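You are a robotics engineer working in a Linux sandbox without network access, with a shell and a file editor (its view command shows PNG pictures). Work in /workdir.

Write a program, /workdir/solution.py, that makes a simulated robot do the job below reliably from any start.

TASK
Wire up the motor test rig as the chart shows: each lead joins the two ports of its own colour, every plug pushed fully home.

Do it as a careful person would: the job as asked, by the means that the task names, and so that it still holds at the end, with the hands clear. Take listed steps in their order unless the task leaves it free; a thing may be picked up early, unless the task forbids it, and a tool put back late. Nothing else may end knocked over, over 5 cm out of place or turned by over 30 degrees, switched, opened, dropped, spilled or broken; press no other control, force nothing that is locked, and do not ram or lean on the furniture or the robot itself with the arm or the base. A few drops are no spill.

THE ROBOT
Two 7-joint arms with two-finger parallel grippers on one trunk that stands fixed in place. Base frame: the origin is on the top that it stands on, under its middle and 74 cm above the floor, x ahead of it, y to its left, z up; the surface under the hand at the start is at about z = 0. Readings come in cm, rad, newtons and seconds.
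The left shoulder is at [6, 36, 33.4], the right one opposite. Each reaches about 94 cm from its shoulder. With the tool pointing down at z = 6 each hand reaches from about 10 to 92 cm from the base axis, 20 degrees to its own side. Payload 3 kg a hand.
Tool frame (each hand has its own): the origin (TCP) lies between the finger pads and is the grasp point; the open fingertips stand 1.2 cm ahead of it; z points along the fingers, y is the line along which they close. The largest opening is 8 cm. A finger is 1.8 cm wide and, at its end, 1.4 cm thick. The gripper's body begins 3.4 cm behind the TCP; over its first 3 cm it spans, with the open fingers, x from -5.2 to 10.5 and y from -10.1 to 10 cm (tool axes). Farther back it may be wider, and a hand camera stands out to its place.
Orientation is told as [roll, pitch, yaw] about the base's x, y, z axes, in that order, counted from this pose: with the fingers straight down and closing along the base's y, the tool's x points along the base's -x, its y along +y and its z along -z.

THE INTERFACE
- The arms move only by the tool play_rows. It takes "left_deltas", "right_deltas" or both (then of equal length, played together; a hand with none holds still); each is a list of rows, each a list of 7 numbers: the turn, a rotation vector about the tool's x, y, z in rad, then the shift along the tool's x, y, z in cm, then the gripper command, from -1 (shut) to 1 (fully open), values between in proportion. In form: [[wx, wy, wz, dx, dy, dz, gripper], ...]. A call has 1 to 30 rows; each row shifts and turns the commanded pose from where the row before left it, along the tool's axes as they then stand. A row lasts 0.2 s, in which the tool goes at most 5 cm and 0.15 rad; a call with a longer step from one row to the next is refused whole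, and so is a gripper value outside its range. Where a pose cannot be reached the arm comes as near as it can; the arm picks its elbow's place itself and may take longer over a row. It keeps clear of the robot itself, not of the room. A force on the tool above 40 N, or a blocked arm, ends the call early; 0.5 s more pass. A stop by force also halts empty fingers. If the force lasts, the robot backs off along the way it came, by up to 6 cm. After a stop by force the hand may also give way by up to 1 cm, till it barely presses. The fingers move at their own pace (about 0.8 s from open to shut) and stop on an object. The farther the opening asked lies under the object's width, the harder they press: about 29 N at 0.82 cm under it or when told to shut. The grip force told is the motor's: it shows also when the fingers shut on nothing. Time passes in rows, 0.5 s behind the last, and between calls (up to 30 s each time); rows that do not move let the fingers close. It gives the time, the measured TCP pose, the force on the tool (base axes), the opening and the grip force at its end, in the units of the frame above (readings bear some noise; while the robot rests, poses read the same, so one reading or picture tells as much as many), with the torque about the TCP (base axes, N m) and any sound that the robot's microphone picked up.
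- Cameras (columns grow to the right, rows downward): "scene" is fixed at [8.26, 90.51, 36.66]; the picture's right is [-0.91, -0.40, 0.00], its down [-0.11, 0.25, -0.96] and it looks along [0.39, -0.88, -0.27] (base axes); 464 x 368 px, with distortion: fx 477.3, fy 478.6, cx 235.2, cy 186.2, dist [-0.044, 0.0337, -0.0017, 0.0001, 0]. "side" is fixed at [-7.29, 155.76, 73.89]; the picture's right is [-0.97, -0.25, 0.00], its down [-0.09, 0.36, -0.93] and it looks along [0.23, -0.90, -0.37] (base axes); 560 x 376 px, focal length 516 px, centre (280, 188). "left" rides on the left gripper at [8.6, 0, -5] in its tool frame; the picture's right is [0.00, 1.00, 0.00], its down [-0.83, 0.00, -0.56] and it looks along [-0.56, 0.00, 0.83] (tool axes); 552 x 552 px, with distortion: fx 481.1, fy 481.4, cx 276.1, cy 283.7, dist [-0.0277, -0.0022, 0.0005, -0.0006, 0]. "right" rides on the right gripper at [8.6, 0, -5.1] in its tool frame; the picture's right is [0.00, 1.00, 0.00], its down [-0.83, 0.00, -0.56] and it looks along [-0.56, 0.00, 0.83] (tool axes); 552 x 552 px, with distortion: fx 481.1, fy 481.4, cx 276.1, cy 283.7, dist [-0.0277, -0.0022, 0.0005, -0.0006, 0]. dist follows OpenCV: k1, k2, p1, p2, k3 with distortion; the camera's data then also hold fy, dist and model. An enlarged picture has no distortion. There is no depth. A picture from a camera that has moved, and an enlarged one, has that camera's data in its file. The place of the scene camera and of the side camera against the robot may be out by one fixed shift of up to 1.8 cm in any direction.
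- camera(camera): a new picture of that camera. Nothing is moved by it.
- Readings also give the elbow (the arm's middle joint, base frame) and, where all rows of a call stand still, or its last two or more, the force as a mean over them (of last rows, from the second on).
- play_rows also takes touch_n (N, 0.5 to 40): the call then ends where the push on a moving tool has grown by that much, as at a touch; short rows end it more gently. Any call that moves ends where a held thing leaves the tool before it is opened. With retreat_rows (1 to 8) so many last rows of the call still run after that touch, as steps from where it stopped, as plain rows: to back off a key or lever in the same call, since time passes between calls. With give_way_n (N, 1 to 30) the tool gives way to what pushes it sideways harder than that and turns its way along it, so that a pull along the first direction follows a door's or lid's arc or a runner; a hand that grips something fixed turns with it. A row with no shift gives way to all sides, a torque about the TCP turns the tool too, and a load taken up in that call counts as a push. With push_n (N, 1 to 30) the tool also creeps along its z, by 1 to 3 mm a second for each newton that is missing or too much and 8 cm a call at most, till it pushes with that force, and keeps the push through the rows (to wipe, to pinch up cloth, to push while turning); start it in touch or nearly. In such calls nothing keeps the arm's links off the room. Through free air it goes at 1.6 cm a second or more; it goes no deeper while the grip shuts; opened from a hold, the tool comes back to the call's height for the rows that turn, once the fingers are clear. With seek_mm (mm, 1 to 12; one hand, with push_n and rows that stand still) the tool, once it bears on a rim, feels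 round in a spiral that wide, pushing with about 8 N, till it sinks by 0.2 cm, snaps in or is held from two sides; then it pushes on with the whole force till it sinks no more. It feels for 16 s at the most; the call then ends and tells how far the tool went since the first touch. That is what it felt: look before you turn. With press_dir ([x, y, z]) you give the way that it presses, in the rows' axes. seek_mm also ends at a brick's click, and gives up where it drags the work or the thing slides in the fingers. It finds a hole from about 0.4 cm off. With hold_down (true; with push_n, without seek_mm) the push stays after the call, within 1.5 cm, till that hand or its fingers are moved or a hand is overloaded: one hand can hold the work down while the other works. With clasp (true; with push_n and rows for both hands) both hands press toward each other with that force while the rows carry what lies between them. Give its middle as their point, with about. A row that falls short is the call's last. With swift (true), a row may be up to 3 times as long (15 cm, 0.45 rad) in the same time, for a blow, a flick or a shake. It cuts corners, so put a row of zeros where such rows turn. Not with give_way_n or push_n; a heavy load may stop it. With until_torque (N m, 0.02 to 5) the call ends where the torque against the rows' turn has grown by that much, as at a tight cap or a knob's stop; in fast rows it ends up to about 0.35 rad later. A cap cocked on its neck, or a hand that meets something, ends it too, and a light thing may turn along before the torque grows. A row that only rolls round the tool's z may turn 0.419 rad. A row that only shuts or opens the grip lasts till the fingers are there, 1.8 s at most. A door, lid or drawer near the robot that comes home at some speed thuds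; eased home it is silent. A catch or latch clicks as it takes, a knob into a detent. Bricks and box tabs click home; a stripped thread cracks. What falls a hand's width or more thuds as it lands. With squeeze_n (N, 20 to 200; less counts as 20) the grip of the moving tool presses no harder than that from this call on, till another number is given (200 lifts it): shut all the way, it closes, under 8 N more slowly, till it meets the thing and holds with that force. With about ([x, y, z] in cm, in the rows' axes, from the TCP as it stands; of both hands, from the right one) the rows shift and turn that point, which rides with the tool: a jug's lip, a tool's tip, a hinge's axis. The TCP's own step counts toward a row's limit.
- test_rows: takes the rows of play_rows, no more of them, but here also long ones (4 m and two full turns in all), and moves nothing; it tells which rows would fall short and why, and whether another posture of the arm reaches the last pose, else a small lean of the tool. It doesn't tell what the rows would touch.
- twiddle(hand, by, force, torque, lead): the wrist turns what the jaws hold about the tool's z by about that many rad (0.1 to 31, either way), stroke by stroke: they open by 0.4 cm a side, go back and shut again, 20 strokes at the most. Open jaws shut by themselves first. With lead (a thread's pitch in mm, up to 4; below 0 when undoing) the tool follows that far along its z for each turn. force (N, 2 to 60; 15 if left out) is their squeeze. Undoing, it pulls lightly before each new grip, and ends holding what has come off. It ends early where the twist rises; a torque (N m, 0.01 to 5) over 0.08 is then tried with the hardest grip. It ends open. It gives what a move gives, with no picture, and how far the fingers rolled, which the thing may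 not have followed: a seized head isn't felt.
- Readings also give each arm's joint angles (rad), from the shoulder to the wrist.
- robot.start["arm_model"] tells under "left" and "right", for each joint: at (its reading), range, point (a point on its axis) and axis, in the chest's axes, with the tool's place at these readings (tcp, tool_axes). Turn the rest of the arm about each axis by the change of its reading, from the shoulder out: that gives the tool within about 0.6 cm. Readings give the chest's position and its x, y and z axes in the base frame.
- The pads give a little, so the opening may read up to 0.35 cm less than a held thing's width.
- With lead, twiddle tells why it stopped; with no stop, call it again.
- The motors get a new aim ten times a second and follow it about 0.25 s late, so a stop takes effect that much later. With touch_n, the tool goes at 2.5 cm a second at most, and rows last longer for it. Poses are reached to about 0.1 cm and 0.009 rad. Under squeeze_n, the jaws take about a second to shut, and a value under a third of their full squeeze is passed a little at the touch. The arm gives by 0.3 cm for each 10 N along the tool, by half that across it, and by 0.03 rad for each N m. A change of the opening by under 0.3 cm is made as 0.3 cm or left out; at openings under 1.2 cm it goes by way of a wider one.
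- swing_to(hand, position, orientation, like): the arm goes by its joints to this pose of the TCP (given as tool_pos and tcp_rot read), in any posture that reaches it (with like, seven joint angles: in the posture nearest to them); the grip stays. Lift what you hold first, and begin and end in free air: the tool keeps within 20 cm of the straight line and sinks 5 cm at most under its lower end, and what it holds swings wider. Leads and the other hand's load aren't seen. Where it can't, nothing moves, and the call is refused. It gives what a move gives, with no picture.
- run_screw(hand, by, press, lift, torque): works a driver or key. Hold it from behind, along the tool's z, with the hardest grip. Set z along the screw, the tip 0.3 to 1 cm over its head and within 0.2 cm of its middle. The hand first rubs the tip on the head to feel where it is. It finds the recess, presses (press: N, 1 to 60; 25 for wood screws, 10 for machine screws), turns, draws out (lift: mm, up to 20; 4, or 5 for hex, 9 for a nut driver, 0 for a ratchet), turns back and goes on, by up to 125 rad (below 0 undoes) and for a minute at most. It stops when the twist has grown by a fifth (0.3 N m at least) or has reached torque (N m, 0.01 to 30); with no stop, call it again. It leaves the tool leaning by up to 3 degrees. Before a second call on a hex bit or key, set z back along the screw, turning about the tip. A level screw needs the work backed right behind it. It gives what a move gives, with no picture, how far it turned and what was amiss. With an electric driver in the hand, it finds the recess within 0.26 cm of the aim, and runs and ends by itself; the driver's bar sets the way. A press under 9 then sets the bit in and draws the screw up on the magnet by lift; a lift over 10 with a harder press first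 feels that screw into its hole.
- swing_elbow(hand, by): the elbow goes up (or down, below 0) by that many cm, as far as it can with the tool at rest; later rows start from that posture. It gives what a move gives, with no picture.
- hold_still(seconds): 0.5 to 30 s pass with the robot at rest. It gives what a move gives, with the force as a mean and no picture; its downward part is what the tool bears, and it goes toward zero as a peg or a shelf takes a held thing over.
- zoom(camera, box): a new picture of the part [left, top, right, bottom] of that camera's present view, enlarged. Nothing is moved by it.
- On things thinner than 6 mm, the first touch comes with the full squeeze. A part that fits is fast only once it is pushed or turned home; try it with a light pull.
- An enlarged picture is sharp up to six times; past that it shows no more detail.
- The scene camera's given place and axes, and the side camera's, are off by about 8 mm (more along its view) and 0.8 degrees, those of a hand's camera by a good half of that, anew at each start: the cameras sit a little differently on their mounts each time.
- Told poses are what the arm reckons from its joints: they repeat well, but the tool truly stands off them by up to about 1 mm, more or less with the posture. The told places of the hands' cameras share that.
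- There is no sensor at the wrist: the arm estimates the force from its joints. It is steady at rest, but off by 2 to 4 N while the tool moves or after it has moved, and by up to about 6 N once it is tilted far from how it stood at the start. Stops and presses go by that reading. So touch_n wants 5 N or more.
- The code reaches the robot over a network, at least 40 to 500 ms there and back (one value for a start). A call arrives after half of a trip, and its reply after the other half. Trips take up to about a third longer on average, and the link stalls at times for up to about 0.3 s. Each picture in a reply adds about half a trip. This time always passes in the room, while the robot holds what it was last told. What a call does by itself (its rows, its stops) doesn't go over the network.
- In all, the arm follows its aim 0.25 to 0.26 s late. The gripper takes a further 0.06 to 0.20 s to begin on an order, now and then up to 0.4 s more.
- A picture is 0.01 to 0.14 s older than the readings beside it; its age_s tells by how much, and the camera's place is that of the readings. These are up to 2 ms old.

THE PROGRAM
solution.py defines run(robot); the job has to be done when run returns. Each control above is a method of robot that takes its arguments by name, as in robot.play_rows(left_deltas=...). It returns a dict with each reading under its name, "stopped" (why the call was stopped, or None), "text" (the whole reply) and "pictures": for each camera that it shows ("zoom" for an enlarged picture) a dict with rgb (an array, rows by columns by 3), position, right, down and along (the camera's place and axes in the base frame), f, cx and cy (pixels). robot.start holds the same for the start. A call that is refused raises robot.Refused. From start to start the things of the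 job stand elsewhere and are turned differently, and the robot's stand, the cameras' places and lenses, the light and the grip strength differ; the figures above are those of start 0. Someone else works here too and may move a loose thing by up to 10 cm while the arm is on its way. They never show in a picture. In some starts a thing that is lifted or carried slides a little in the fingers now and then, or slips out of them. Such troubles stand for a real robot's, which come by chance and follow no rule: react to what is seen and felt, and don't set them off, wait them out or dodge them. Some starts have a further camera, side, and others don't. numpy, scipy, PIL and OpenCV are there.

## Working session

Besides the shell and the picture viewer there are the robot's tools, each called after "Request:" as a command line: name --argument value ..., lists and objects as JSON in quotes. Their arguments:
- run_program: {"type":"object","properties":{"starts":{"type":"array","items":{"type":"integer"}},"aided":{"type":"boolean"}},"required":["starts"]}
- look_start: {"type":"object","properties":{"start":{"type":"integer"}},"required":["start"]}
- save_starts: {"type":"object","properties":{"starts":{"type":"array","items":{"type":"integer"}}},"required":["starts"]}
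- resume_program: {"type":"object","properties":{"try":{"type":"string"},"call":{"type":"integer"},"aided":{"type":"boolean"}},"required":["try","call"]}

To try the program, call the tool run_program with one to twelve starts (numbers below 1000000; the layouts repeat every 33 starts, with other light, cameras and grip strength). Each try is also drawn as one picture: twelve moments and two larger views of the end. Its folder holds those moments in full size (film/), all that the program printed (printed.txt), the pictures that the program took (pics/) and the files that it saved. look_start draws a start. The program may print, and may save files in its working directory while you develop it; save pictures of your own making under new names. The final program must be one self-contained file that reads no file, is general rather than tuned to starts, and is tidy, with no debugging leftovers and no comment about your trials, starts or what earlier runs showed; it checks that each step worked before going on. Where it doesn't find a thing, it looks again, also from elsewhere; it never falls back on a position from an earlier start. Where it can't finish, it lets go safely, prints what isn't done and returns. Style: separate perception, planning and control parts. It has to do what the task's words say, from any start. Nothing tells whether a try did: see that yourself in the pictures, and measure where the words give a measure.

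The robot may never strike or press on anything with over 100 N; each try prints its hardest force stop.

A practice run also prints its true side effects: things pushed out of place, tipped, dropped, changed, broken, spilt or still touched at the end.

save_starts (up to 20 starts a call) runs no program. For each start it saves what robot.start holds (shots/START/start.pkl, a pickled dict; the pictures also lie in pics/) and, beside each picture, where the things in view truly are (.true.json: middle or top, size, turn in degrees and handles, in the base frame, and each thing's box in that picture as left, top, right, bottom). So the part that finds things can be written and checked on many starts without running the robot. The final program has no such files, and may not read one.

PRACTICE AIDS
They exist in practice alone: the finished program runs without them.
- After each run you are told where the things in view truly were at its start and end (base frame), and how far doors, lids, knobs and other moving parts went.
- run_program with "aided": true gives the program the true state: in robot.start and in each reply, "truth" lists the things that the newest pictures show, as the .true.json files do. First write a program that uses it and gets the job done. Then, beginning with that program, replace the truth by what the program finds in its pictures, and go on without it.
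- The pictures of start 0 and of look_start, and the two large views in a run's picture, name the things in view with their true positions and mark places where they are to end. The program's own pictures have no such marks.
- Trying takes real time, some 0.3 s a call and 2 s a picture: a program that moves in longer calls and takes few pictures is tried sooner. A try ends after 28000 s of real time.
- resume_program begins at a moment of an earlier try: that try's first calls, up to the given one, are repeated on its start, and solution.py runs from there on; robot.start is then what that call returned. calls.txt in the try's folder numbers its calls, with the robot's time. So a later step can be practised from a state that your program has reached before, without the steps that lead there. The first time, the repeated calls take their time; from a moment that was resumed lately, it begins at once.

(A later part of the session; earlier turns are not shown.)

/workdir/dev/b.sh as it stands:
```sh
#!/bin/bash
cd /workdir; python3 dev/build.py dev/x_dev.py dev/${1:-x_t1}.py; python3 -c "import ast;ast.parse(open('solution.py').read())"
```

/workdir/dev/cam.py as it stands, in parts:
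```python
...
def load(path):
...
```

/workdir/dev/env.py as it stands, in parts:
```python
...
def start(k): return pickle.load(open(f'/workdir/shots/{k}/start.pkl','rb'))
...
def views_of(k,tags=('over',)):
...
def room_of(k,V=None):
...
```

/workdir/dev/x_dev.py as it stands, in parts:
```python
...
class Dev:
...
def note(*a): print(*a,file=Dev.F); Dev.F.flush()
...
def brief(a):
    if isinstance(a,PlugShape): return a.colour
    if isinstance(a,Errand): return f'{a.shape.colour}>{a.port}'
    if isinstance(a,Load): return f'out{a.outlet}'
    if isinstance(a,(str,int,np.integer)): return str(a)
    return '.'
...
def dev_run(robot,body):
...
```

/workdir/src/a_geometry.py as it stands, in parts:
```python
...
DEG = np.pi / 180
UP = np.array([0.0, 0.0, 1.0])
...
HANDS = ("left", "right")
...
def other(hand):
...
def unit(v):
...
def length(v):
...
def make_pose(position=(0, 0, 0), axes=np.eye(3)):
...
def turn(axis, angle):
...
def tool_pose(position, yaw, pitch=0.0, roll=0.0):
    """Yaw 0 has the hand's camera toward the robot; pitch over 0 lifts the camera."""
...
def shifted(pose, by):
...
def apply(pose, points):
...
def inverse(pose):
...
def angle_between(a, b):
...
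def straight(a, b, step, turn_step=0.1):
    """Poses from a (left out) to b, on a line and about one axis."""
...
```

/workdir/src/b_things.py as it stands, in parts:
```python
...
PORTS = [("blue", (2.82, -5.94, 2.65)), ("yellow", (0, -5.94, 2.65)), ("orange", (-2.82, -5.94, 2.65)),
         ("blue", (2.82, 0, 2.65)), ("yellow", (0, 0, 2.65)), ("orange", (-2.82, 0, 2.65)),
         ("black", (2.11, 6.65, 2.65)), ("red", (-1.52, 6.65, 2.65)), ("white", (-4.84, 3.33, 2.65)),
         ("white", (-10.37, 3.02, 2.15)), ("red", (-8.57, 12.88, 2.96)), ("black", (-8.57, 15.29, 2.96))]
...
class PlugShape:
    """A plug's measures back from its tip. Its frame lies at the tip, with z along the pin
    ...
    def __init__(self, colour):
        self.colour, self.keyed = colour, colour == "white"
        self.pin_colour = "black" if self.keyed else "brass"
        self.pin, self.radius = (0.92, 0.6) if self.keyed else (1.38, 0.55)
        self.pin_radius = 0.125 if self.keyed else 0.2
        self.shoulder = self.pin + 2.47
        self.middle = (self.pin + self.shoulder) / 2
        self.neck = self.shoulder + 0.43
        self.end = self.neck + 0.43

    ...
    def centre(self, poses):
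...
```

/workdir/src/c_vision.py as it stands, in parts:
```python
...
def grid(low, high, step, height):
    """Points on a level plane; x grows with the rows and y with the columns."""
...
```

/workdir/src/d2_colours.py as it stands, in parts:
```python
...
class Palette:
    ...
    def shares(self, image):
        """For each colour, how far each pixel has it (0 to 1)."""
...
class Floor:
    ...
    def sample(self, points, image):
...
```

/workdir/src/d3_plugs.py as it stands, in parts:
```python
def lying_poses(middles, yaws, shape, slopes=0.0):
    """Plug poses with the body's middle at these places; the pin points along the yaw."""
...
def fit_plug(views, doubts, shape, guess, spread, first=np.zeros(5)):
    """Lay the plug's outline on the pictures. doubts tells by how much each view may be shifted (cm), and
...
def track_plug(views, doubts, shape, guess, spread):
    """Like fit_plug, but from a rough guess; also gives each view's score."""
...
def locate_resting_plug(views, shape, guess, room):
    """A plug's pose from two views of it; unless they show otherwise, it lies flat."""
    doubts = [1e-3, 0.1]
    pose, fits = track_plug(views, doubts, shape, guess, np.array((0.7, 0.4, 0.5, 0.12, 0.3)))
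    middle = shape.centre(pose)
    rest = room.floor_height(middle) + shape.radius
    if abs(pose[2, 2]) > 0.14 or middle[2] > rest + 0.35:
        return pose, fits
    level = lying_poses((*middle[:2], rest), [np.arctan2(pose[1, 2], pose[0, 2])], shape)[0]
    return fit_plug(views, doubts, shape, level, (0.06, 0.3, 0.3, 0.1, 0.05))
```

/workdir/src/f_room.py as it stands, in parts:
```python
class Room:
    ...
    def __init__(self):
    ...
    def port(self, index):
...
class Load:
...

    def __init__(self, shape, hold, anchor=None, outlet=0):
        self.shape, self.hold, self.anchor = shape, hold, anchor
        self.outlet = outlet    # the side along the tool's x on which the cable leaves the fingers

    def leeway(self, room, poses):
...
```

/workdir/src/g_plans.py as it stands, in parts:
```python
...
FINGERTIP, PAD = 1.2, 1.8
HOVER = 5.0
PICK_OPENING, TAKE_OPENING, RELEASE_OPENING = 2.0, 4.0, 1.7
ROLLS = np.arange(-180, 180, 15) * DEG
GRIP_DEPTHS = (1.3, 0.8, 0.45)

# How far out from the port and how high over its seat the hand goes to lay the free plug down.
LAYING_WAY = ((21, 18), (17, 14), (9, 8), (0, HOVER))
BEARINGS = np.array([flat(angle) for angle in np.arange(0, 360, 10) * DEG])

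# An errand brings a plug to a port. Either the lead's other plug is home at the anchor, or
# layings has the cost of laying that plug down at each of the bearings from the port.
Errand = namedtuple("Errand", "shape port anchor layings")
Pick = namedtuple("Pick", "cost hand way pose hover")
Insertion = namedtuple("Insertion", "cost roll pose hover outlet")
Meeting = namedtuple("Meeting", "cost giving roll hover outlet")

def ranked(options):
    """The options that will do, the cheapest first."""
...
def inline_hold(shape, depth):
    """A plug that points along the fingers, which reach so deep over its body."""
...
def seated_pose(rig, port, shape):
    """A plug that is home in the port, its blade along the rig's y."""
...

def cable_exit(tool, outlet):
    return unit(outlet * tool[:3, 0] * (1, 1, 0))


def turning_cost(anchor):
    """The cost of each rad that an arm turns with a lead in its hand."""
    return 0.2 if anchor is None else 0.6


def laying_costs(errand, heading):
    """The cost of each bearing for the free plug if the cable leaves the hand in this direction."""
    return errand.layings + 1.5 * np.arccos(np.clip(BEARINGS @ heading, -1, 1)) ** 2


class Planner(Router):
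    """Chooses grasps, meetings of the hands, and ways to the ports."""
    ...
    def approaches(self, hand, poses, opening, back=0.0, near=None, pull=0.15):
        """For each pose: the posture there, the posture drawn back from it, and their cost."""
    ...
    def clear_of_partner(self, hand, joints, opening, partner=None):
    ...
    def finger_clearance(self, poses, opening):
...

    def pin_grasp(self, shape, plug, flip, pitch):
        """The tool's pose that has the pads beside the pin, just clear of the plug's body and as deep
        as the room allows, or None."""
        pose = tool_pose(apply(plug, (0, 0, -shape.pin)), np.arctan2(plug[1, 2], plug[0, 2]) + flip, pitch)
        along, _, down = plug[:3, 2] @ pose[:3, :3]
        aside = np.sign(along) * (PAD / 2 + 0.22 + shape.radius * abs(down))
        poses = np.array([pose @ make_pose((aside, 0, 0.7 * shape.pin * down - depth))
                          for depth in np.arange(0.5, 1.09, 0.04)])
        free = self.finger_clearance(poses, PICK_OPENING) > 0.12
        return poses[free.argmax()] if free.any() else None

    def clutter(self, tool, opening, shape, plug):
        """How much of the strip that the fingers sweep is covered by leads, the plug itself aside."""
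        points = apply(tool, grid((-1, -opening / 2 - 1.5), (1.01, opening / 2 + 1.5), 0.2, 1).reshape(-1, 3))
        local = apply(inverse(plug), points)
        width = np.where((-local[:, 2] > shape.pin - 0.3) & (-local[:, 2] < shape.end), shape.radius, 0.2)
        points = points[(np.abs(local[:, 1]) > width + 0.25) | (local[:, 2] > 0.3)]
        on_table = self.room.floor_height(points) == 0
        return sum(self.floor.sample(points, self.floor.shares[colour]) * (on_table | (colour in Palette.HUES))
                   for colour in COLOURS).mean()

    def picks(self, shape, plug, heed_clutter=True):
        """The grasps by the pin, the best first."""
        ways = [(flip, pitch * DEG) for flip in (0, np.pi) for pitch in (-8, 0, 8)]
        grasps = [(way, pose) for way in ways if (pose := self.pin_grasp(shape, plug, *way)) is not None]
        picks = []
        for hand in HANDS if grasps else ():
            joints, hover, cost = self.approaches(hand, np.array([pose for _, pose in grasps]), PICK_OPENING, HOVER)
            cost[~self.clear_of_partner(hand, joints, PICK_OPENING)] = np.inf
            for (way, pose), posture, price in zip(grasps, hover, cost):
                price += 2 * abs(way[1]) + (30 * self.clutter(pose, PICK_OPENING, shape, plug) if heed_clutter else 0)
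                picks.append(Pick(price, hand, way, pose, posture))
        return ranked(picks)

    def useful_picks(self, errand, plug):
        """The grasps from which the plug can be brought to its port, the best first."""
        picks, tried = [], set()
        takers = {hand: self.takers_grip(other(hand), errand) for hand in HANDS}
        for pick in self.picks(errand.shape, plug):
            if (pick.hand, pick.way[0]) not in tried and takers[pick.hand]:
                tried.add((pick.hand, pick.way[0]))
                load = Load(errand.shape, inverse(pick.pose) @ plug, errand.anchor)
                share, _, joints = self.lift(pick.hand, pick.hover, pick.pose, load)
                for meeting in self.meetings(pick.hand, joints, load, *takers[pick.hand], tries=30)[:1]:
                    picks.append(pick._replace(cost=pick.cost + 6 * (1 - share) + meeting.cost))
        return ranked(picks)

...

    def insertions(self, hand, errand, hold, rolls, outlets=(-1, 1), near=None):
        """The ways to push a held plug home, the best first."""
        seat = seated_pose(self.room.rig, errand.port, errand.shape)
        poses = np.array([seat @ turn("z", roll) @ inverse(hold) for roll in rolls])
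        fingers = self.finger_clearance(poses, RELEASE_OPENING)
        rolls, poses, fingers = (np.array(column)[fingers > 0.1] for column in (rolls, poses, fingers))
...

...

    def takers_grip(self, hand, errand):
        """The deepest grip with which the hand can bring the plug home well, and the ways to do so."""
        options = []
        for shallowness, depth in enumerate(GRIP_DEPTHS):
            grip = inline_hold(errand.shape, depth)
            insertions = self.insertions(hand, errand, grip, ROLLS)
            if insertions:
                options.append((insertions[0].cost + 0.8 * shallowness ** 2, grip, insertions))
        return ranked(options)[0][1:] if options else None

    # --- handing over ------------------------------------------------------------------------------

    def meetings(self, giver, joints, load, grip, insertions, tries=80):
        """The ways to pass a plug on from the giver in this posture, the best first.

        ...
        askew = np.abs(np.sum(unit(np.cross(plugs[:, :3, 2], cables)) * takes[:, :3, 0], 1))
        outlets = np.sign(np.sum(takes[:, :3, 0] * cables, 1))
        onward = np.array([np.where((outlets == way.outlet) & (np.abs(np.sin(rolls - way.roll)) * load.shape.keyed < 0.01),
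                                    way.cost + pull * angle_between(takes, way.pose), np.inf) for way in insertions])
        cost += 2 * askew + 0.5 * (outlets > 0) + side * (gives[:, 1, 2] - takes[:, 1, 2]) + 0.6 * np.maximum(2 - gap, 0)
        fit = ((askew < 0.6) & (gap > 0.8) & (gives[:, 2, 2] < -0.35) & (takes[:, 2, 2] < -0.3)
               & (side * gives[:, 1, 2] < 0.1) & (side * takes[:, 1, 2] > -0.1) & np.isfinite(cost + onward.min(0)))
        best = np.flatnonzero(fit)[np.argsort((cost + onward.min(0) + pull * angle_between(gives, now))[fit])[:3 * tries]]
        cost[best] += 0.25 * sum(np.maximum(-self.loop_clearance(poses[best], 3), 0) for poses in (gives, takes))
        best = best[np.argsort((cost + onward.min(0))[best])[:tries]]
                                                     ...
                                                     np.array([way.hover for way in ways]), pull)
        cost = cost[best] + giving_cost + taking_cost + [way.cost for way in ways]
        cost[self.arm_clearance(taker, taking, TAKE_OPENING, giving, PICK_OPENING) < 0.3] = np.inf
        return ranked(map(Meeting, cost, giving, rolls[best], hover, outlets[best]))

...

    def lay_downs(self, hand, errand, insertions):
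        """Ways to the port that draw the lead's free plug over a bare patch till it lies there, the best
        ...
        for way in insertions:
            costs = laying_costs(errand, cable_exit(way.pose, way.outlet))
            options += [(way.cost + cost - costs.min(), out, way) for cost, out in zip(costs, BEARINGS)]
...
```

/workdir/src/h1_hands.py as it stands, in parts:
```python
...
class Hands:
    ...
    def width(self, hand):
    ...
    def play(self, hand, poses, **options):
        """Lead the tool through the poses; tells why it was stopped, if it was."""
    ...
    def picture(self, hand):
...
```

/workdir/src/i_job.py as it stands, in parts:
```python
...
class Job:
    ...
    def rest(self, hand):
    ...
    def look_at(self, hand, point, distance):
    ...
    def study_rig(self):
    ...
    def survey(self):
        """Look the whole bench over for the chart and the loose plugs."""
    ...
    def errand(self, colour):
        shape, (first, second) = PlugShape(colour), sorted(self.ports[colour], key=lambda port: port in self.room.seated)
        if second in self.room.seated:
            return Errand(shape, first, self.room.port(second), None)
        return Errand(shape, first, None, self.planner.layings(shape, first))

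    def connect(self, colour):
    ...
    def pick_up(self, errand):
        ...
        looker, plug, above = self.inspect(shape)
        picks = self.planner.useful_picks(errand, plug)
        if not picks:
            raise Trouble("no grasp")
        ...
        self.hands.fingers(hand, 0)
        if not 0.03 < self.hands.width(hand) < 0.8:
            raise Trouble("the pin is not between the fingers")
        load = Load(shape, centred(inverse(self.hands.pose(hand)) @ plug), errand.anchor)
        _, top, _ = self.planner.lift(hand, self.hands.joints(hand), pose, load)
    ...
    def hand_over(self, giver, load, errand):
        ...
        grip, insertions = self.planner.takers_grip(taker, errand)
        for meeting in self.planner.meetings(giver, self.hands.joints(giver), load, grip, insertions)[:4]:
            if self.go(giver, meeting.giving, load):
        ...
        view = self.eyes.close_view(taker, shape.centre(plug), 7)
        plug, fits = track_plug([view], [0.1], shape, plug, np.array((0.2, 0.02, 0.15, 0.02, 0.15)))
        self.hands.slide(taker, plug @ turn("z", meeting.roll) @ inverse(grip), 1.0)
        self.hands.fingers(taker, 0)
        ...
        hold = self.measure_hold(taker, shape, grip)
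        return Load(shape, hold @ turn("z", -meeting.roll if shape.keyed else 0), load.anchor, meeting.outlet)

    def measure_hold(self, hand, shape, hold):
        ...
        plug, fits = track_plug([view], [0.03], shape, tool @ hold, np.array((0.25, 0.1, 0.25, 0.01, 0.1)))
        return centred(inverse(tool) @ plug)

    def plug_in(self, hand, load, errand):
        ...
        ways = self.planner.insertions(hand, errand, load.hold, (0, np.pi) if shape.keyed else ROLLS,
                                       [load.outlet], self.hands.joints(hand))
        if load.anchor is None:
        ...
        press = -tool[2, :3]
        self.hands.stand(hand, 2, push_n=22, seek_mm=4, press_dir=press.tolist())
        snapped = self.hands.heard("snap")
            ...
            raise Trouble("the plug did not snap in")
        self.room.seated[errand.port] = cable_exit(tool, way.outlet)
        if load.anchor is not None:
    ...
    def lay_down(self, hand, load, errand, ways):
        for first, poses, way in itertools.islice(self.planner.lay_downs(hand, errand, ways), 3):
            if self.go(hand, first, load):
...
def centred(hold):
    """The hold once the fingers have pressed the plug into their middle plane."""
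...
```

```bash
cd /workdir && python3 - <<'E'
def sub(path,a,b):
    s=open(path).read(); assert s.count(a)==1,(path,a); open(path,'w').write(s.replace(a,b))
sub('src/f_room.py','''    def __init__(self, shape, hold, anchor=None, outlet=0):
        self.shape, self.hold, self.anchor = shape, hold, anchor
        self.outlet = outlet    # the side along the tool's x on which the cable leaves the fingers
''','''    def __init__(self, shape, hold, anchor=None, curl=np.zeros(3)):
        self.shape, self.hold, self.anchor = shape, hold, anchor
        self.curl = curl        # the side to which the cable tends, in the tool's axes
''')
s=open('src/g_plans.py').read()
s=s.replace('''# An errand brings a plug to a port. Either the lead's other plug is home at the anchor, or
# layings has the cost of laying that plug down at each of the bearings from the port.
Errand = namedtuple("Errand", "shape port anchor layings")''','''# An errand brings a plug to a port. Either the lead's other plug is home at the anchor, or layings has
# the cost of laying it down at each bearing from the port. curls has the cost of each bearing for the cable.
Errand = namedtuple("Errand", "shape port anchor layings curls")''')
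s=s.replace('"cost roll pose hover outlet"','"cost roll pose hover"').replace('"cost giving roll hover outlet"','"cost giving roll hover curl"')
a=s.index('def cable_exit('); b=s.index('def turning_cost')
s=s[:a]+'''def bearing_of(directions):
    """The index of the bearing that is nearest to each direction."""
    return (directions @ BEARINGS.T).argmax(-1)


'''+s[b:]
s=s.replace('''def laying_costs(errand, heading):
    """The cost of each bearing for the free plug if the cable leaves the hand in this direction."""
    return errand.layings + 1.5 * np.arccos(np.clip(BEARINGS @ heading, -1, 1)) ** 2
''','''def laying_costs(layings, curl):
    """The cost of each bearing for the free plug if the cable tends to this side."""
    return layings + 4 * np.arccos(np.clip(BEARINGS @ unit(curl * (1, 1, 0)), -1, 1)) ** 2
''')
a=s.index('    def pin_grasp('); b=s.index('    def clutter(')
s=s[:a]+'''    def front_grasp(self, shape, plug, flip, lean):
        """The tool's pose, square to the plug but for the lean, that has the pads on its front end
        and as deep as the room allows; or None."""
        pitch = lean + np.arcsin(plug[2, 2]) * -np.cos(flip)
        pose = tool_pose(apply(plug, (0, 0, -shape.pin)), np.arctan2(plug[1, 2], plug[0, 2]) + flip, pitch)
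        along, _, down = plug[:3, 2] @ pose[:3, :3]
        aside = np.sign(along) * (PAD / 2 - shape.front_grip)
        poses = np.array([pose @ make_pose((aside, 0, -depth)) for depth in np.arange(0.4, 1.05, 0.04)])
        free = self.finger_clearance(poses, PICK_OPENING) > 0.12
        return poses[free.argmax()] if free.any() else None

'''.replace("        along, _, down = plug[:3, 2] @ pose[:3, :3]\n        aside = np.sign(along) * (","        aside = -np.cos(flip) * (")+s[b:]
s=s.replace('pin_grasp','front_grasp').replace('for pitch in (-8, 0, 8)]','for pitch in (-16, -8, 0, 8, 16)]').replace('price += 2 * abs(way[1])','price += 3 * abs(way[1])')
s=s.replace('def useful_picks(self, errand, plug):','def useful_picks(self, errand, plug, curl):').replace('inverse(pick.pose) @ plug, errand.anchor)','inverse(pick.pose) @ plug, errand.anchor, curl @ pick.pose[:3, :3])')
a=s.index('    def insertions('); b=s.index('    def takers_grip(')
s=s[:a]+'''    def errand(self, shape, port, anchor):
        """The cable should keep off the open ports, and tend to where the lead's other plug is to be."""
        place = self.room.port(port)
        roots = np.array([place] if anchor is None else [place, (place + anchor) / 2])
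        cables = (roots[:, None, None] + np.arange(2, 8)[:, None, None] * BEARINGS).reshape(-1, len(BEARINGS), 3)
        curls = sum(np.maximum(1 - length((cables - self.room.port(index))[..., :2]).min(0) / 3, 0)
                    for index in range(len(PORTS)) if index != port and index not in self.room.seated)
        if anchor is not None:
            return Errand(shape, port, anchor, None, curls + np.maximum(BEARINGS @ unit(place - anchor), 0))
        layings = self.layings(shape, port)
        return Errand(shape, port, None, layings, curls + np.array([laying_costs(layings, b).min() for b in BEARINGS]))

    def insertions(self, hand, errand, hold, rolls, near=None, curl=None):
        """The ways to push a held plug home, the best first."""
        seat = seated_pose(self.room.rig, errand.port, errand.shape)
        poses = np.array([seat @ turn("z", roll) @ inverse(hold) for roll in rolls])
        fingers = self.finger_clearance(poses, RELEASE_OPENING)
        rolls, poses, fingers = (np.array(column)[fingers > 0.1] for column in (rolls, poses, fingers))
        if not len(poses):
            return []
        joints, hover, cost = self.approaches(hand, poses, RELEASE_OPENING, HOVER, near, turning_cost(errand.anchor))
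        cost[~self.clear_of_partner(hand, joints, RELEASE_OPENING)] = np.inf
        cost += np.maximum(0.5 - fingers, 0)
        if curl is not None:
            cost += errand.curls[bearing_of(poses[:, :3, :3] @ curl)]
        return ranked(map(Insertion, cost, rolls, poses, hover))

'''+s[b:]
a=s.index('    def takers_grip('); b=s.index('    # --- handing over')
s=s[:a]+'''    def takers_grip(self, hand, errand):
        """The deepest grip that leaves the hand a fair choice of ways to bring the plug home, and those ways."""
        options = []
        for shallowness, depth in enumerate(GRIP_DEPTHS):
            grip = inline_hold(errand.shape, depth)
            insertions = self.insertions(hand, errand, grip, ROLLS)
            if insertions:
                options.append((shallowness ** 2 - np.sqrt(len(insertions)), grip, insertions))
        return ranked(options)[0][1:] if options else None

'''+s[b:]
s=s.replace('''        for pick in self.picks(errand.shape, plug):
            if (pick.hand''','''        for pick in self.picks(errand.shape, plug):
            if (pick.hand''').replace('*takers[pick.hand], tries=30)','errand, *takers[pick.hand], tries=30)')
s=s.replace('def meetings(self, giver, joints, load, grip, insertions, tries=80):','def meetings(self, giver, joints, load, errand, grip, insertions, tries=80):')
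a=s.index('        outlets = np.sign('); b=s.index('        fit = ((askew')
s=s[:a]+'''        outlets = np.sign(np.sum(takes[:, :3, 0] * cables, 1))
        curls = unit(((gives[:, :3, :3] @ load.curl)[:, None] @ takes[:, :3, :3])[:, 0] + OUTLET_SHARE * outlets[:, None] * (1, 0, 0))
        onward = np.array([np.where(np.abs(np.sin(rolls - way.roll)) * load.shape.keyed < 0.01, way.cost, np.inf)
                           + errand.curls[bearing_of(curls @ way.pose[:3, :3].T)]
                           + pull * angle_between(takes, way.pose) for way in insertions])
        cost += (2 * askew + 0.5 * (outlets > 0) + side * (gives[:, 1, 2] - takes[:, 1, 2])
                 + 0.6 * np.maximum(2 - gap, 0) + ALIGN * (1 - outlets * curls[:, 0]))
'''+s[b:]
s=s.replace('''        cost = cost[best] + giving_cost + taking_cost + [way.cost for way in ways]
''','''        cost = cost[best] + giving_cost + taking_cost + [
            way.cost + errand.curls[bearing_of(way.pose[:3, :3] @ curl)] for way, curl in zip(ways, curls[best])]
''').replace('hover, outlets[best]))','hover, curls[best]))')
s=s.replace('def lay_downs(self, hand, errand, insertions):','def lay_downs(self, hand, errand, insertions, curl):').replace('laying_costs(errand, cable_exit(way.pose, way.outlet))','laying_costs(errand.layings, way.pose[:3, :3] @ curl)')
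s=s.replace('GRIP_DEPTHS = (1.3, 0.8, 0.45)\n','GRIP_DEPTHS = (1.3, 0.8, 0.45)\nOUTLET_SHARE, ALIGN = 0.3, 1.0\n')
open('src/g_plans.py','w').write(s)
sub('src/b_things.py','''        self.shoulder = self.pin + 2.47
''','''        self.front_grip = -0.2 if self.keyed else 0.7
        self.shoulder = self.pin + 2.47
''')
s=open('src/i_job.py').read()
s=s.replace('''        if second in self.room.seated:
            return Errand(shape, first, self.room.port(second), None)
        return Errand(shape, first, None, self.planner.layings(shape, first))
''','''        return self.planner.errand(shape, first, self.room.port(second) if second in self.room.seated else None)
''').replace('pin_grasp','front_grasp')
s=s.replace('''        picks = self.planner.useful_picks(errand, plug)
''','''        curl = self.floor.curl(shape, plug) if errand.anchor is None else np.zeros(3)
        picks = self.planner.useful_picks(errand, plug, curl)
''').replace('@ plug), errand.anchor)','@ plug), errand.anchor, curl @ pose[:3, :3])').replace('if not 0.03 < self.hands.width(hand) < 0.8:','if not 0.03 < self.hands.width(hand) < 1.3:')
s=s.replace('self.hands.joints(giver), load, grip, insertions)','self.hands.joints(giver), load, errand, grip, insertions)').replace('load.anchor, meeting.outlet)','load.anchor, meeting.curl)')
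s=s.replace('[load.outlet], self.hands.joints(hand))','self.hands.joints(hand), load.curl)').replace('cable_exit(tool, way.outlet)','BEARINGS[bearing_of(tool[:3, :3] @ load.curl)]').replace('lay_downs(hand, errand, ways)','lay_downs(hand, errand, ways, load.curl)')
s=s.replace('''        plug, fits = track_plug([view], [0.1], shape, plug, np.array((0.2, 0.02, 0.15, 0.02, 0.15)))
''','''        seen, fits = track_plug([view], [0.1], shape, plug, np.array((0.2, 0.02, 0.15, 0.02, 0.15)))
        plug = seen if fits[0] > 0.45 else plug
''').replace('''        return centred(inverse(tool) @ plug)
''','''        return centred(inverse(tool) @ plug) if fits[0] > 0.45 else hold
''').replace('push_n=22','push_n=30')
open('src/i_job.py','w').write(s)
open('src/d2_colours.py','a').write('''
    def curl(self, shape, plug):
        """The level direction, square to a lying plug, in which the rest of its lead lies."""
        ahead = unit(plug[:3, 2] * (1, 1, 0))
        aside = np.cross(UP, ahead)
        spots = grid((-13, 1.2), (0, 6), 0.2, 0).reshape(-1, 3)
        sides = [self.sample(plug[:3, 3] + spots[:, :1] * ahead + side * spots[:, 1:2] * aside,
                             self.shares[shape.colour]).mean() for side in (1, -1)]
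        return aside if sides[0] > sides[1] else -aside
''')
sub('src/d3_plugs.py','''    if abs(pose[2, 2]) > 0.14 or middle[2] > rest + 0.35:
        return pose, fits
    level = lying_poses((*middle[:2], rest), [np.arctan2(pose[1, 2], pose[0, 2])], shape)[0]
    return fit_plug(views, doubts, shape, level, (0.06, 0.3, 0.3, 0.1, 0.05))
''','''    level = lying_poses((*middle[:2], rest), [np.arctan2(pose[1, 2], pose[0, 2])], shape)[0]
    level, level_fits = fit_plug(views, doubts, shape, level, (0.04, 0.4, 0.4, 0.1, 0.03))
    raised = (abs(pose[2, 2]) > 0.1 or middle[2] > rest + 0.3) and sum(fits) > sum(level_fits) + 0.08
    return (pose, fits) if raised else (level, level_fits)
''')
sub('dev/x_dev.py',"f'out{a.outlet}'","f'curl{a.curl}'")
E
cat > dev/x_t3.py <<'E'
def run(robot):
    global OUTLET_SHARE,ALIGN
    def body(job):
        global OUTLET_SHARE,ALIGN
        job.study_rig(); job.survey(); res=[]
        k=int(round(robot.start['left_tool_pos'][0]*100))%3
        OUTLET_SHARE,ALIGN=[(0.05,0),(0.5,0.5),(0.3,4)][k]; print('variant',k)
        for c in ('orange','red','blue','black'):
            try:
                er=job.errand(c); giver,load=job.pick_up(er); load=job.hand_over(giver,load,er); job.plug_in(other(giver),load,er)
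                P=job.room.port(er.port); out=unit((job.sighted[c][0][1][:3,3]-P)*(1,1,0)); out=PlugShape(c).centre(job.sighted[c][0][1])-P
                job.look_at('left',P+0.4*out*(1,1,0),36); job.hands.fingers('left',8); cv2.imwrite(f'after_{c}.jpg',job.hands.picture('left')['rgb'][:,:,::-1])
                T=[t for t in Dev.truth if t['name']==c+' plug']; B=max(T,key=lambda t:length(t['centre']-P)); d=B['centre']-P
                print(c,'curl',load.curl[:2],'out',round(np.arctan2(out[1],out[0])/DEG),'B at',round(np.arctan2(d[1],d[0])/DEG),'r',round(length(d[:2]),1),'z',B['centre'][2],'tilt',B['tilt'],'top',[t['top_z'] for t in Dev.truth if t['name']==c+' lead'])
                job.rest('left')
            except Trouble as e:
                note('TROUBLE',c,e); print(c,e)
                for h in HANDS: job.hands.fingers(h,3)
                for h in HANDS:
                    if job.hands.pose(h)[2,3]<20: job.hands.play(h,straight(job.hands.pose(h),shifted(job.hands.pose(h),8*UP),2))
                    job.rest(h)
    dev_run(robot,body)
E
dev/b.sh x_t3; python3 - <<'E'
exec(open('dev/env.py').read())
print([(k,int(round(start(k)['left_tool_pos'][0]*100))%3) for k in range(12)])
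k=0; V=views_of(k); room,F=room_of(k,V); P=Planner(start(k),room,F); sh=PlugShape('red')
for sl in (0,-.6):
  pl=lying_poses(np.array([20,20,.55-sl*2.2]),[1.0],sh,sl)[0]; print(pl[:3,2],pl[:3,3])
  for fl in (0,np.pi):
    g=P.front_grasp(sh,pl,fl,0); h=inverse(g)@pl; print(h[:3,2],apply(h,(0,0,-sh.pin)),g[2,3])
E
```

```text
[(0, 0), (1, 2), (2, 2), (3, 0), (4, 1), (5, 2), (6, 2), (7, 2), (8, 1), (9, 2), (10, 1), (11, 0)]
[0.54 0.84 0.  ] [21.41 22.2   0.55]
[-1.  0. -0.] [ 0.2 -0.   0.8] 1.35
[ 1. -0. -0.] [-0.2  0.   0.8] 1.35
[0.45 0.69 0.56] [21.17 21.82  3.35]
[-1. -0. -0.] [ 0.2 -0.   0.4] 3.0103961952857476
[ 1.  0. -0.] [-0.2  0.   0.4] 3.0103961952857476
```

Request:
run_program --starts '[0,3,4,8,1,2]' --aided true

```text
start 0: the program ran to its end; ended at 367 s after 217 calls; force stops 1, the hardest at 40 N; side effects: none; picture: runs/032_start0/film.png
truly, at the start (base frame, cm): red lead middle [49.9, 33.1, 0.3]; red plug middle [45.2, 26.7, 0.6], turned 162.0 degrees; red plug middle [49.3, 25.2, 0.6], turned 162.0 degrees; black lead middle [37.0, 29.1, 0.3]; black plug middle [32.7, 22.3, 0.6], turned 165.0 degrees; black plug middle [37.0, 21.1, 0.6], turned 166.0 degrees; blue lead middle [42.1, -22.8, 0.3]; yellow lead middle [35.1, -25.2, 0.3]; yellow plug middle [30.8, -18.5, 0.6], turned -162.0 degrees; yellow plug middle [35.0, -17.2, 0.6], turned -162.0 degrees; orange lead middle [27.0, -19.9, 0.3]; orange plug middle [20.6, -15.2, 0.6], turned -140.0 degrees; orange plug middle [24.0, -12.4, 0.6], turned -140.0 degrees; white lead middle [23.7, 34.5, 0.3]; white plug middle [21.5, 27.1, 0.6], turned -129.0 degrees; white plug middle [25.9, 27.1, 0.6], turned -163.0 degrees
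truly, at the end (base frame, cm): red lead middle [31.9, 7.9, 5.3]; red plug middle [29.2, 13.1, 4.0], turned -30.0 degrees; red plug middle [25.2, 0.9, 1.3], turned 66.0 degrees; black lead middle [30.2, 20.9, 4.5]; black plug middle [21.5, 21.8, 0.7], turned -73.0 degrees; black plug middle [29.2, 15.5, 4.0], turned 75.0 degrees; blue lead middle [38.2, 0.0, 6.5]; blue plug middle [40.5, -5.6, 3.7], turned -91.0 degrees; blue plug middle [31.8, -3.9, 1.5], turned -179.0 degrees; yellow lead middle [35.1, -25.2, 0.3]; yellow plug middle [30.8, -18.5, 0.6], turned -162.0 degrees; yellow plug middle [35.0, -17.2, 0.6], turned -162.0 degrees; orange lead middle [33.7, 0.5, 5.0]; orange plug middle [34.9, -5.6, 3.7], turned -125.0 degrees; orange plug middle [23.7, 2.2, 1.6], turned 124.0 degrees; white lead middle [23.7, 34.5, 0.3]
variant 0
orange curl [-0.54  0.84] out 160 B at 145 r 13.4 z 1.2 tilt 62 top [8.1]
red curl [-0.05 -1.  ] out -130 B at -108 r 13.1 z 1.5 tilt 57 top [8.2]
blue curl [-0.3   0.95] out 170 B at 169 r 8.8 z 1.5 tilt 68 top [8.7]
black curl [-0.54  0.84] out 180 B at 141 r 9.7 z 0.7 tilt 84 top [8.2]

start 3: the program ran to its end; ended at 283 s after 153 calls; force stops 0; side effects: none; picture: runs/032_start3/film.png
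truly, at the start (base frame, cm): red lead middle [41.1, 31.3, 0.3]; red plug middle [39.1, 23.6, 0.6], turned -176.0 degrees; red plug middle [43.5, 23.8, 0.6], turned -176.0 degrees; black lead middle [33.2, 30.3, 0.3]; black plug middle [31.4, 22.5, 0.6], turned -175.0 degrees; black plug middle [35.8, 22.8, 0.6], turned -174.0 degrees; blue lead middle [41.5, -28.4, 0.3]; blue plug middle [39.9, -20.6, 0.6], turned 178.0 degrees; blue plug middle [44.3, -20.9, 0.6], turned 177.0 degrees; yellow lead middle [33.5, -26.2, 0.3]; yellow plug middle [31.2, -18.6, 0.6], turned -177.0 degrees; yellow plug middle [35.6, -18.5, 0.6], turned -177.0 degrees; orange lead middle [20.8, -21.4, 0.3]; orange plug middle [21.1, -13.4, 0.6], turned 163.0 degrees; orange plug middle [25.3, -14.8, 0.6], turned 163.0 degrees; white lead middle [25.7, 34.6, 0.3]
truly, at the end (base frame, cm): red lead middle [41.1, 31.3, 0.3]; red plug middle [39.3, 23.7, 0.6], turned -176.0 degrees; red plug middle [43.5, 23.8, 0.6], turned -177.0 degrees; black lead middle [33.3, 30.3, 0.3]; black plug middle [31.4, 22.5, 0.6], turned -175.0 degrees; black plug middle [35.8, 22.7, 0.6], turned -177.0 degrees; blue lead middle [39.3, 0.1, 6.0]; blue plug middle [40.5, -5.6, 3.7], turned -103.0 degrees; blue plug middle [30.7, -1.2, 1.6], turned 155.0 degrees; yellow lead middle [33.5, -26.2, 0.3]; yellow plug middle [31.2, -18.6, 0.6], turned -177.0 degrees; yellow plug middle [35.6, -18.5, 0.6], turned -177.0 degrees; orange lead middle [32.9, -10.8, 4.4]; orange plug middle [24.0, -8.3, 0.8], turned -140.0 degrees; orange plug middle [34.9, -5.6, 3.7], turned 55.0 degrees; white lead middle [25.7, 34.6, 0.3]
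variant 0
orange curl [-0.46  0.89] out 160 B at -166 r 11.2 z 0.8 tilt 74 top [7.9]
red no plug to grasp
blue curl [-0.3   0.95] out 170 B at 156 r 10.8 z 1.6 tilt 66 top [8.1]
black the hands cannot meet

start 4: the program ran to its end; ended at 332 s after 182 calls; force stops 0; side effects: none; picture: runs/032_start4/film.png
truly, at the start (base frame, cm): red lead middle [39.4, 29.4, 0.3]; red plug middle [40.5, 21.6, 0.6], turned -153.0 degrees; red plug middle [44.6, 23.4, 0.6], turned -153.0 degrees; black lead middle [31.4, 32.9, 0.3]; black plug middle [29.5, 25.1, 0.6], turned -176.0 degrees; black plug middle [33.9, 25.3, 0.6], turned -175.0 degrees; blue lead middle [55.3, -20.6, 0.3]; blue plug middle [50.1, -14.4, 0.6], turned -154.0 degrees; blue plug middle [54.1, -12.6, 0.6], turned -154.0 degrees; yellow lead middle [39.1, -27.3, 0.3]; yellow plug middle [33.7, -21.5, 0.6], turned -152.0 degrees; yellow plug middle [37.6, -19.5, 0.6], turned -152.0 degrees; orange lead middle [22.4, -19.0, 0.3]; orange plug middle [18.3, -12.2, 0.6], turned -163.0 degrees; orange plug middle [22.6, -11.1, 0.6], turned -163.0 degrees; white lead middle [18.7, 20.8, 0.3]
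truly, at the end (base frame, cm): red lead middle [31.1, 7.0, 5.9]; red plug middle [29.2, 13.1, 4.0], turned -71.0 degrees; red plug middle [23.5, 1.9, 1.2], turned 62.0 degrees; black lead middle [31.4, 32.9, 0.3]; black plug middle [29.5, 25.1, 0.6], turned -176.0 degrees; black plug middle [33.9, 25.3, 0.6], turned -175.0 degrees; blue lead middle [35.9, -10.2, 5.8]; blue plug middle [40.5, -5.6, 3.7], turned 30.0 degrees; blue plug middle [40.9, -17.4, 0.9], turned -87.0 degrees; yellow lead middle [39.1, -27.3, 0.3]; yellow plug middle [33.7, -21.5, 0.6], turned -152.0 degrees; yellow plug middle [37.6, -19.5, 0.6], turned -152.0 degrees; orange lead middle [34.1, -11.7, 4.0]; orange plug middle [34.9, -5.6, 3.7], turned 84.0 degrees; orange plug middle [42.5, -16.5, 0.6], turned -106.0 degrees; white lead middle [18.7, 20.8, 0.3]
variant 1
orange curl [ 0.62 -0.79] out -50 B at -56 r 13.4 z 0.7 tilt 84 top [7.9]
red curl [-0. -1.] out -130 B at -117 r 12.7 z 1.2 tilt 64 top [8.3]
blue curl [-0.76  0.65] out -70 B at -89 r 11.7 z 0.9 tilt 72 top [8.1]
black no grasp

start 8: the program ran to its end; ended at 321 s after 190 calls; force stops 0; side effects: none; picture: runs/032_start8/film.png
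truly, at the start (base frame, cm): red lead middle [44.4, 34.8, 0.3]; red plug middle [40.0, 28.2, 0.6], turned 165.0 degrees; red plug middle [44.2, 26.8, 0.6], turned 165.0 degrees; black lead middle [32.8, 34.2, 0.3]; black plug middle [31.6, 26.3, 0.6], turned -171.0 degrees; black plug middle [36.0, 26.9, 0.6], turned -170.0 degrees; blue lead middle [50.8, -24.5, 0.3]; blue plug middle [48.4, -16.9, 0.6], turned -145.0 degrees; yellow lead middle [35.7, -29.1, 0.3]; yellow plug middle [31.1, -22.6, 0.6], turned -159.0 degrees; yellow plug middle [35.3, -21.1, 0.6], turned -159.0 degrees; orange lead middle [23.7, -19.5, 0.3]; orange plug middle [17.4, -14.5, 0.6], turned -142.0 degrees; orange plug middle [21.0, -12.0, 0.6], turned -143.0 degrees; white lead middle [25.6, 26.9, 0.3]; white plug middle [19.2, 22.5, 0.6], turned -169.0 degrees
truly, at the end (base frame, cm): red lead middle [24.7, 15.4, 5.3]; red plug middle [29.2, 13.1, 4.0], turned 151.0 degrees; red plug middle [31.2, 18.6, 0.8], turned -96.0 degrees; black lead middle [32.9, 34.2, 0.3]; black plug middle [31.6, 26.3, 0.6], turned -171.0 degrees; black plug middle [36.0, 26.9, 0.6], turned -171.0 degrees; blue lead middle [39.7, 0.1, 5.7]; blue plug middle [40.5, -5.6, 3.7], turned -79.0 degrees; blue plug middle [30.6, -0.2, 1.6], turned 159.0 degrees; yellow lead middle [35.7, -29.1, 0.3]; yellow plug middle [31.1, -22.6, 0.6], turned -159.0 degrees; yellow plug middle [35.3, -21.1, 0.6], turned -159.0 degrees; orange lead middle [34.5, -11.1, 3.7]; orange plug middle [25.0, -12.6, 0.6], turned -102.0 degrees; orange plug middle [34.9, -5.6, 3.7], turned 59.0 degrees; white lead middle [25.6, 26.9, 0.3]
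variant 1
orange curl [0. 1.] out 180 B at -145 r 12.0 z 0.6 tilt 87 top [7.9]
red curl [-0.45 -0.89] out 50 B at 69 r 5.9 z 0.8 tilt 76 top [8.3]
blue curl [ 0.24 -0.97] out 170 B at 151 r 11.3 z 1.6 tilt 65 top [8.0]
black the left hand did not get there (stopped in row 3 (left hand): the held thing left the tool; the commanded pose is now the measured one)

start 1: the program ran to its end; ended at 264 s after 159 calls; force stops 0; side effects: none; picture: runs/032_start1/film.png
truly, at the start (base frame, cm): red lead middle [42.9, 31.4, 0.3]; red plug middle [40.0, 24.0, 0.6], turned 177.0 degrees; red plug middle [44.4, 23.6, 0.6], turned 177.0 degrees; black lead middle [33.9, 35.1, 0.3]; black plug middle [31.3, 27.6, 0.6], turned 178.0 degrees; black plug middle [35.7, 27.4, 0.6], turned 179.0 degrees; blue lead middle [46.0, -26.4, 0.3]; blue plug middle [40.6, -20.5, 0.6], turned -151.0 degrees; blue plug middle [44.6, -18.6, 0.6], turned -152.0 degrees; yellow lead middle [34.2, -24.7, 0.3]; yellow plug middle [31.9, -17.0, 0.6], turned -178.0 degrees; yellow plug middle [36.3, -17.0, 0.6], turned -178.0 degrees; orange lead middle [13.0, -16.0, 0.3]; orange plug middle [14.7, -8.3, 0.6], turned 153.0 degrees; orange plug middle [18.6, -10.4, 0.6], turned 153.0 degrees; white lead middle [10.3, 18.0, 0.3]
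truly, at the end (base frame, cm): red lead middle [32.9, 37.6, 0.5]; red plug middle [40.5, 37.6, 0.6], turned -161.0 degrees; red plug middle [40.2, 40.8, 0.6], turned -81.0 degrees; black lead middle [33.9, 35.1, 0.3]; black plug middle [31.3, 27.6, 0.6], turned -176.0 degrees; black plug middle [35.8, 27.3, 0.6], turned 179.0 degrees; blue lead middle [35.2, -8.5, 5.5]; blue plug middle [40.5, -5.6, 3.7], turned 1.0 degrees; blue plug middle [38.0, -17.1, 0.8], turned -122.0 degrees; yellow lead middle [34.2, -24.7, 0.3]; yellow plug middle [31.9, -17.0, 0.6], turned -178.0 degrees; yellow plug middle [36.3, -17.0, 0.6], turned -178.0 degrees; orange lead middle [37.2, -10.7, 4.7]; orange plug middle [29.2, -14.2, 0.7], turned -90.0 degrees; orange plug middle [34.9, -5.6, 3.7], turned 124.0 degrees; white lead middle [10.3, 18.0, 0.3]
variant 2
orange curl [0.68 0.73] out -150 B at -124 r 10.3 z 0.7 tilt 81 top [8.0]
red the hands cannot meet
blue curl [-0.68  0.73] out -90 B at -103 r 11.7 z 0.8 tilt 73 top [8.2]
black the left hand did not get there (stopped in row 4 (left hand): the held thing left the tool; the commanded pose is now the measured one)

start 2: the program ran to its end; ended at 347 s after 189 calls; force stops 0; side effects: none; picture: runs/032_start2/film.png
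truly, at the start (base frame, cm): red lead middle [49.3, 29.7, 0.3]; red plug middle [44.3, 23.5, 0.6], turned 159.0 degrees; red plug middle [48.4, 21.8, 0.6], turned 159.0 degrees; black lead middle [32.0, 28.4, 0.3]; black plug middle [32.6, 20.4, 0.6], turned -158.0 degrees; black plug middle [36.7, 21.9, 0.6], turned -158.0 degrees; blue lead middle [40.9, -22.2, 0.3]; blue plug middle [43.7, -14.7, 0.6], turned 177.0 degrees; yellow lead middle [31.9, -27.1, 0.3]; yellow plug middle [32.7, -19.2, 0.6], turned 160.0 degrees; yellow plug middle [36.8, -20.8, 0.6], turned 160.0 degrees; orange lead middle [8.2, -18.5, 0.3]; orange plug middle [11.0, -11.1, 0.6], turned 145.0 degrees; orange plug middle [14.5, -13.7, 0.6], turned 145.0 degrees; white lead middle [24.3, 33.9, 0.3]; white plug middle [20.3, 27.3, 0.6], turned -144.0 degrees
truly, at the end (base frame, cm): red lead middle [49.3, 29.7, 0.3]; red plug middle [44.3, 23.5, 0.6], turned 159.0 degrees; red plug middle [48.4, 21.8, 0.6], turned 159.0 degrees; black lead middle [35.1, 12.8, 6.4]; black plug middle [41.0, 19.5, 1.3], turned -142.0 degrees; black plug middle [29.2, 15.5, 4.0], turned -35.0 degrees; blue lead middle [33.4, -3.7, 5.8]; blue plug middle [40.5, -5.6, 3.7], turned -47.0 degrees; blue plug middle [24.5, -9.0, 0.9], turned -180.0 degrees; yellow lead middle [31.9, -27.1, 0.3]; yellow plug middle [32.7, -19.2, 0.6], turned 160.0 degrees; yellow plug middle [36.8, -20.8, 0.6], turned 160.0 degrees; orange lead middle [36.5, -10.6, 4.8]; orange plug middle [28.0, -11.5, 1.2], turned -106.0 degrees; orange plug middle [34.9, -5.6, 3.7], turned 122.0 degrees; white lead middle [24.3, 33.9, 0.3]
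variant 2
orange curl [0.68 0.73] out 180 B at -150 r 10.9 z 1.1 tilt 82 top [8.0]
red no grasp
blue curl [ 0.5  -0.87] out -170 B at -168 r 16.4 z 0.9 tilt 71 top [8.4]
black curl [-0.68  0.73] out 50 B at 19 r 12.4 z 1.3 tilt 58 top [8.5]
```

```bash
cd /workdir && for k in 1 8 3 4 2; do echo "== $k"; grep -B7 -e 'TROUBLE' runs/032_start$k/log.txt | grep -e fit -e TROUBLE -e 'w [01]\.' | cut -c1-150 ; done | head -60; grep -B2 -A3 "force" runs/032_start0/log.txt | cut -c1-250 | head; grep -h push_n runs/032*/log.txt | grep -c snap; grep -h push_n runs/032*/log.txt | wc -l
```

```text
== 1
   fit 7 red [40.06 23.97  0.55] slope 0 moved [-0.   -0.   -0.02] [-0.  0.] fits [0.9  0.92] | err [ 0.06 -0.03 -0.05] 90
   #97 t158 play l [39.93 22.77  2.29] [  0   0 -95] w 1.98 F [-1.  1.  0.]   
   #98 t159 play l [39.96 22.86  1.31] [  0   0 -95] w 1.98 F [ 1.  3. -0.]   
   #99 t160 play l [39.97 22.86  1.31] [  0   0 -95] w 1.04 F [-0.  2.  0.]   
   #100 t162 play l [39.94 22.81  4.46] [  1   0 -95] w 1.03 F [-0.  2. -1.]   
   #101 t165 play l [45.09 24.89 25.79] [  0   0 -95] w 1.03 F [-0.  2.  1.]   
TROUBLE red the hands cannot meet
   fit 14 black [35.72 27.27  0.36] slope 2 moved [-0.2   0.08  0.09] [ 0.03 -0.  ] fits [0.84 0.91] | err [ 0.02 -0.13 -0.24] 90
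   fit 15 black [35.73 27.37  0.55] slope 0 moved [-0.01 -0.   -0.09] [ 0.01 -0.  ] fits [0.79 0.9 ] | err [ 0.03 -0.03 -0.05] 90
   #155 t258 play l [35.67 26.05  1.39] [  0   8 -93] w 1.02 F [0. 2. 1.]   
   #156 t259 play l [35.65 26.06  4.43] [  0   8 -93] w 0.0 F [-0.  2. -1.]  stopped in row 4 (left hand): the held thing left the tool; the commanded
TROUBLE black the left hand did not get there (stopped in row 4 (left hand): the held thing left the tool; the commanded pose is now the measured one)
== 8
   fit 16 black [35.89 26.77  0.36] slope 2 moved [-0.2   0.03  0.06] [ 0.03 -0.  ] fits [0.72 0.92] | err [-0.01 -0.13 -0.24] 90
   fit 17 black [35.88 26.88  0.54] slope 0 moved [-0.01 -0.   -0.11] [ 0. -0.] fits [0.76 0.92] | err [-0.02 -0.02 -0.06] 90
   #186 t314 play l [35.98 25.75  1.39] [  0   0 -83] w 1.01 F [ 1. -0.  1.]   
   #187 t315 play l [36.09 25.7   4.29] [  0  -1 -83] w 0.0 F [ 1.  0. -1.]  stopped in row 3 (left hand): the held thing left the tool; the commanded
TROUBLE black the left hand did not get there (stopped in row 3 (left hand): the held thing left the tool; the commanded pose is now the measured one)
== 3
TROUBLE red no plug to grasp
   fit 12 black [35.83 22.96  0.54] slope 0 moved [-0.01  0.   -0.08] [-0. -0.] fits [0.78 0.9 ] | err [ 0.03  0.16 -0.06] 90
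   #144 t268 play l [35.92 21.76  2.38] [  0   0 -87] w 1.96 F [ 1. -0.  1.]   
   #145 t270 play l [35.88 21.81  1.34] [  0   1 -86] w 1.96 F [1. 2. 1.]   
   #146 t271 play l [35.85 21.81  1.33] [  0   0 -87] w 1.01 F [0. 1. 1.]   
   #147 t273 play l [35.91 21.86  4.33] [  0   0 -86] w 1.01 F [ 1. -0. -0.]   
   #148 t274 play l [35.88 21.73  1.33] [  0   1 -87] w 1.01 F [2. 0. 1.]   
TROUBLE black the hands cannot meet
== 4
   fit 15 black [29.49 25.02  0.55] slope 0 moved [-0.   -0.01 -0.06] [0.   0.02] fits [0.91] | err [-0.01 -0.08 -0.05] 90
TROUBLE black no grasp
== 2
   fit 5 red [44.41 23.53  0.55] slope 0 moved [ 0.   -0.    0.18] [ 0.   -0.01] fits [0.92] | err [ 0.11  0.03 -0.05] 90
TROUBLE red no grasp
   #163 t270 play r [40.44 -5.51 10.53] [ 0  1 90] w 1.08 F [ 0. -0.  1.]   
   #164 t271 play r [40.38 -5.41  7.13] [ 0  1 90] w 1.08 F [ 2. -1.  0.]   
   #165 t276 play r [40.51 -5.47  4.85] [ 0  1 90] w 1.06 F [ 1. -0.  2.] {'push_n': 30, 'seek_mm': 4} stopped in row 2 (right hand): the force on the tool passed its limit at 40 N (the readings are from after the stop); the commanded pose is now the
   #166 t277 play r [40.51 -5.47  4.85] [ 0  1 90] w 1.75 F [ 1. -0.  1.]   
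   #167 t278 play r [40.55 -5.49 14.85] [ 0  1 90] w 1.75 F [ 1.  0. -1.]   
   #168 t280 swin r [ 36.98 -37.02  44.02] [ 0  0 90] w 1.75 F [1. 0. 1.]   
17
17
```

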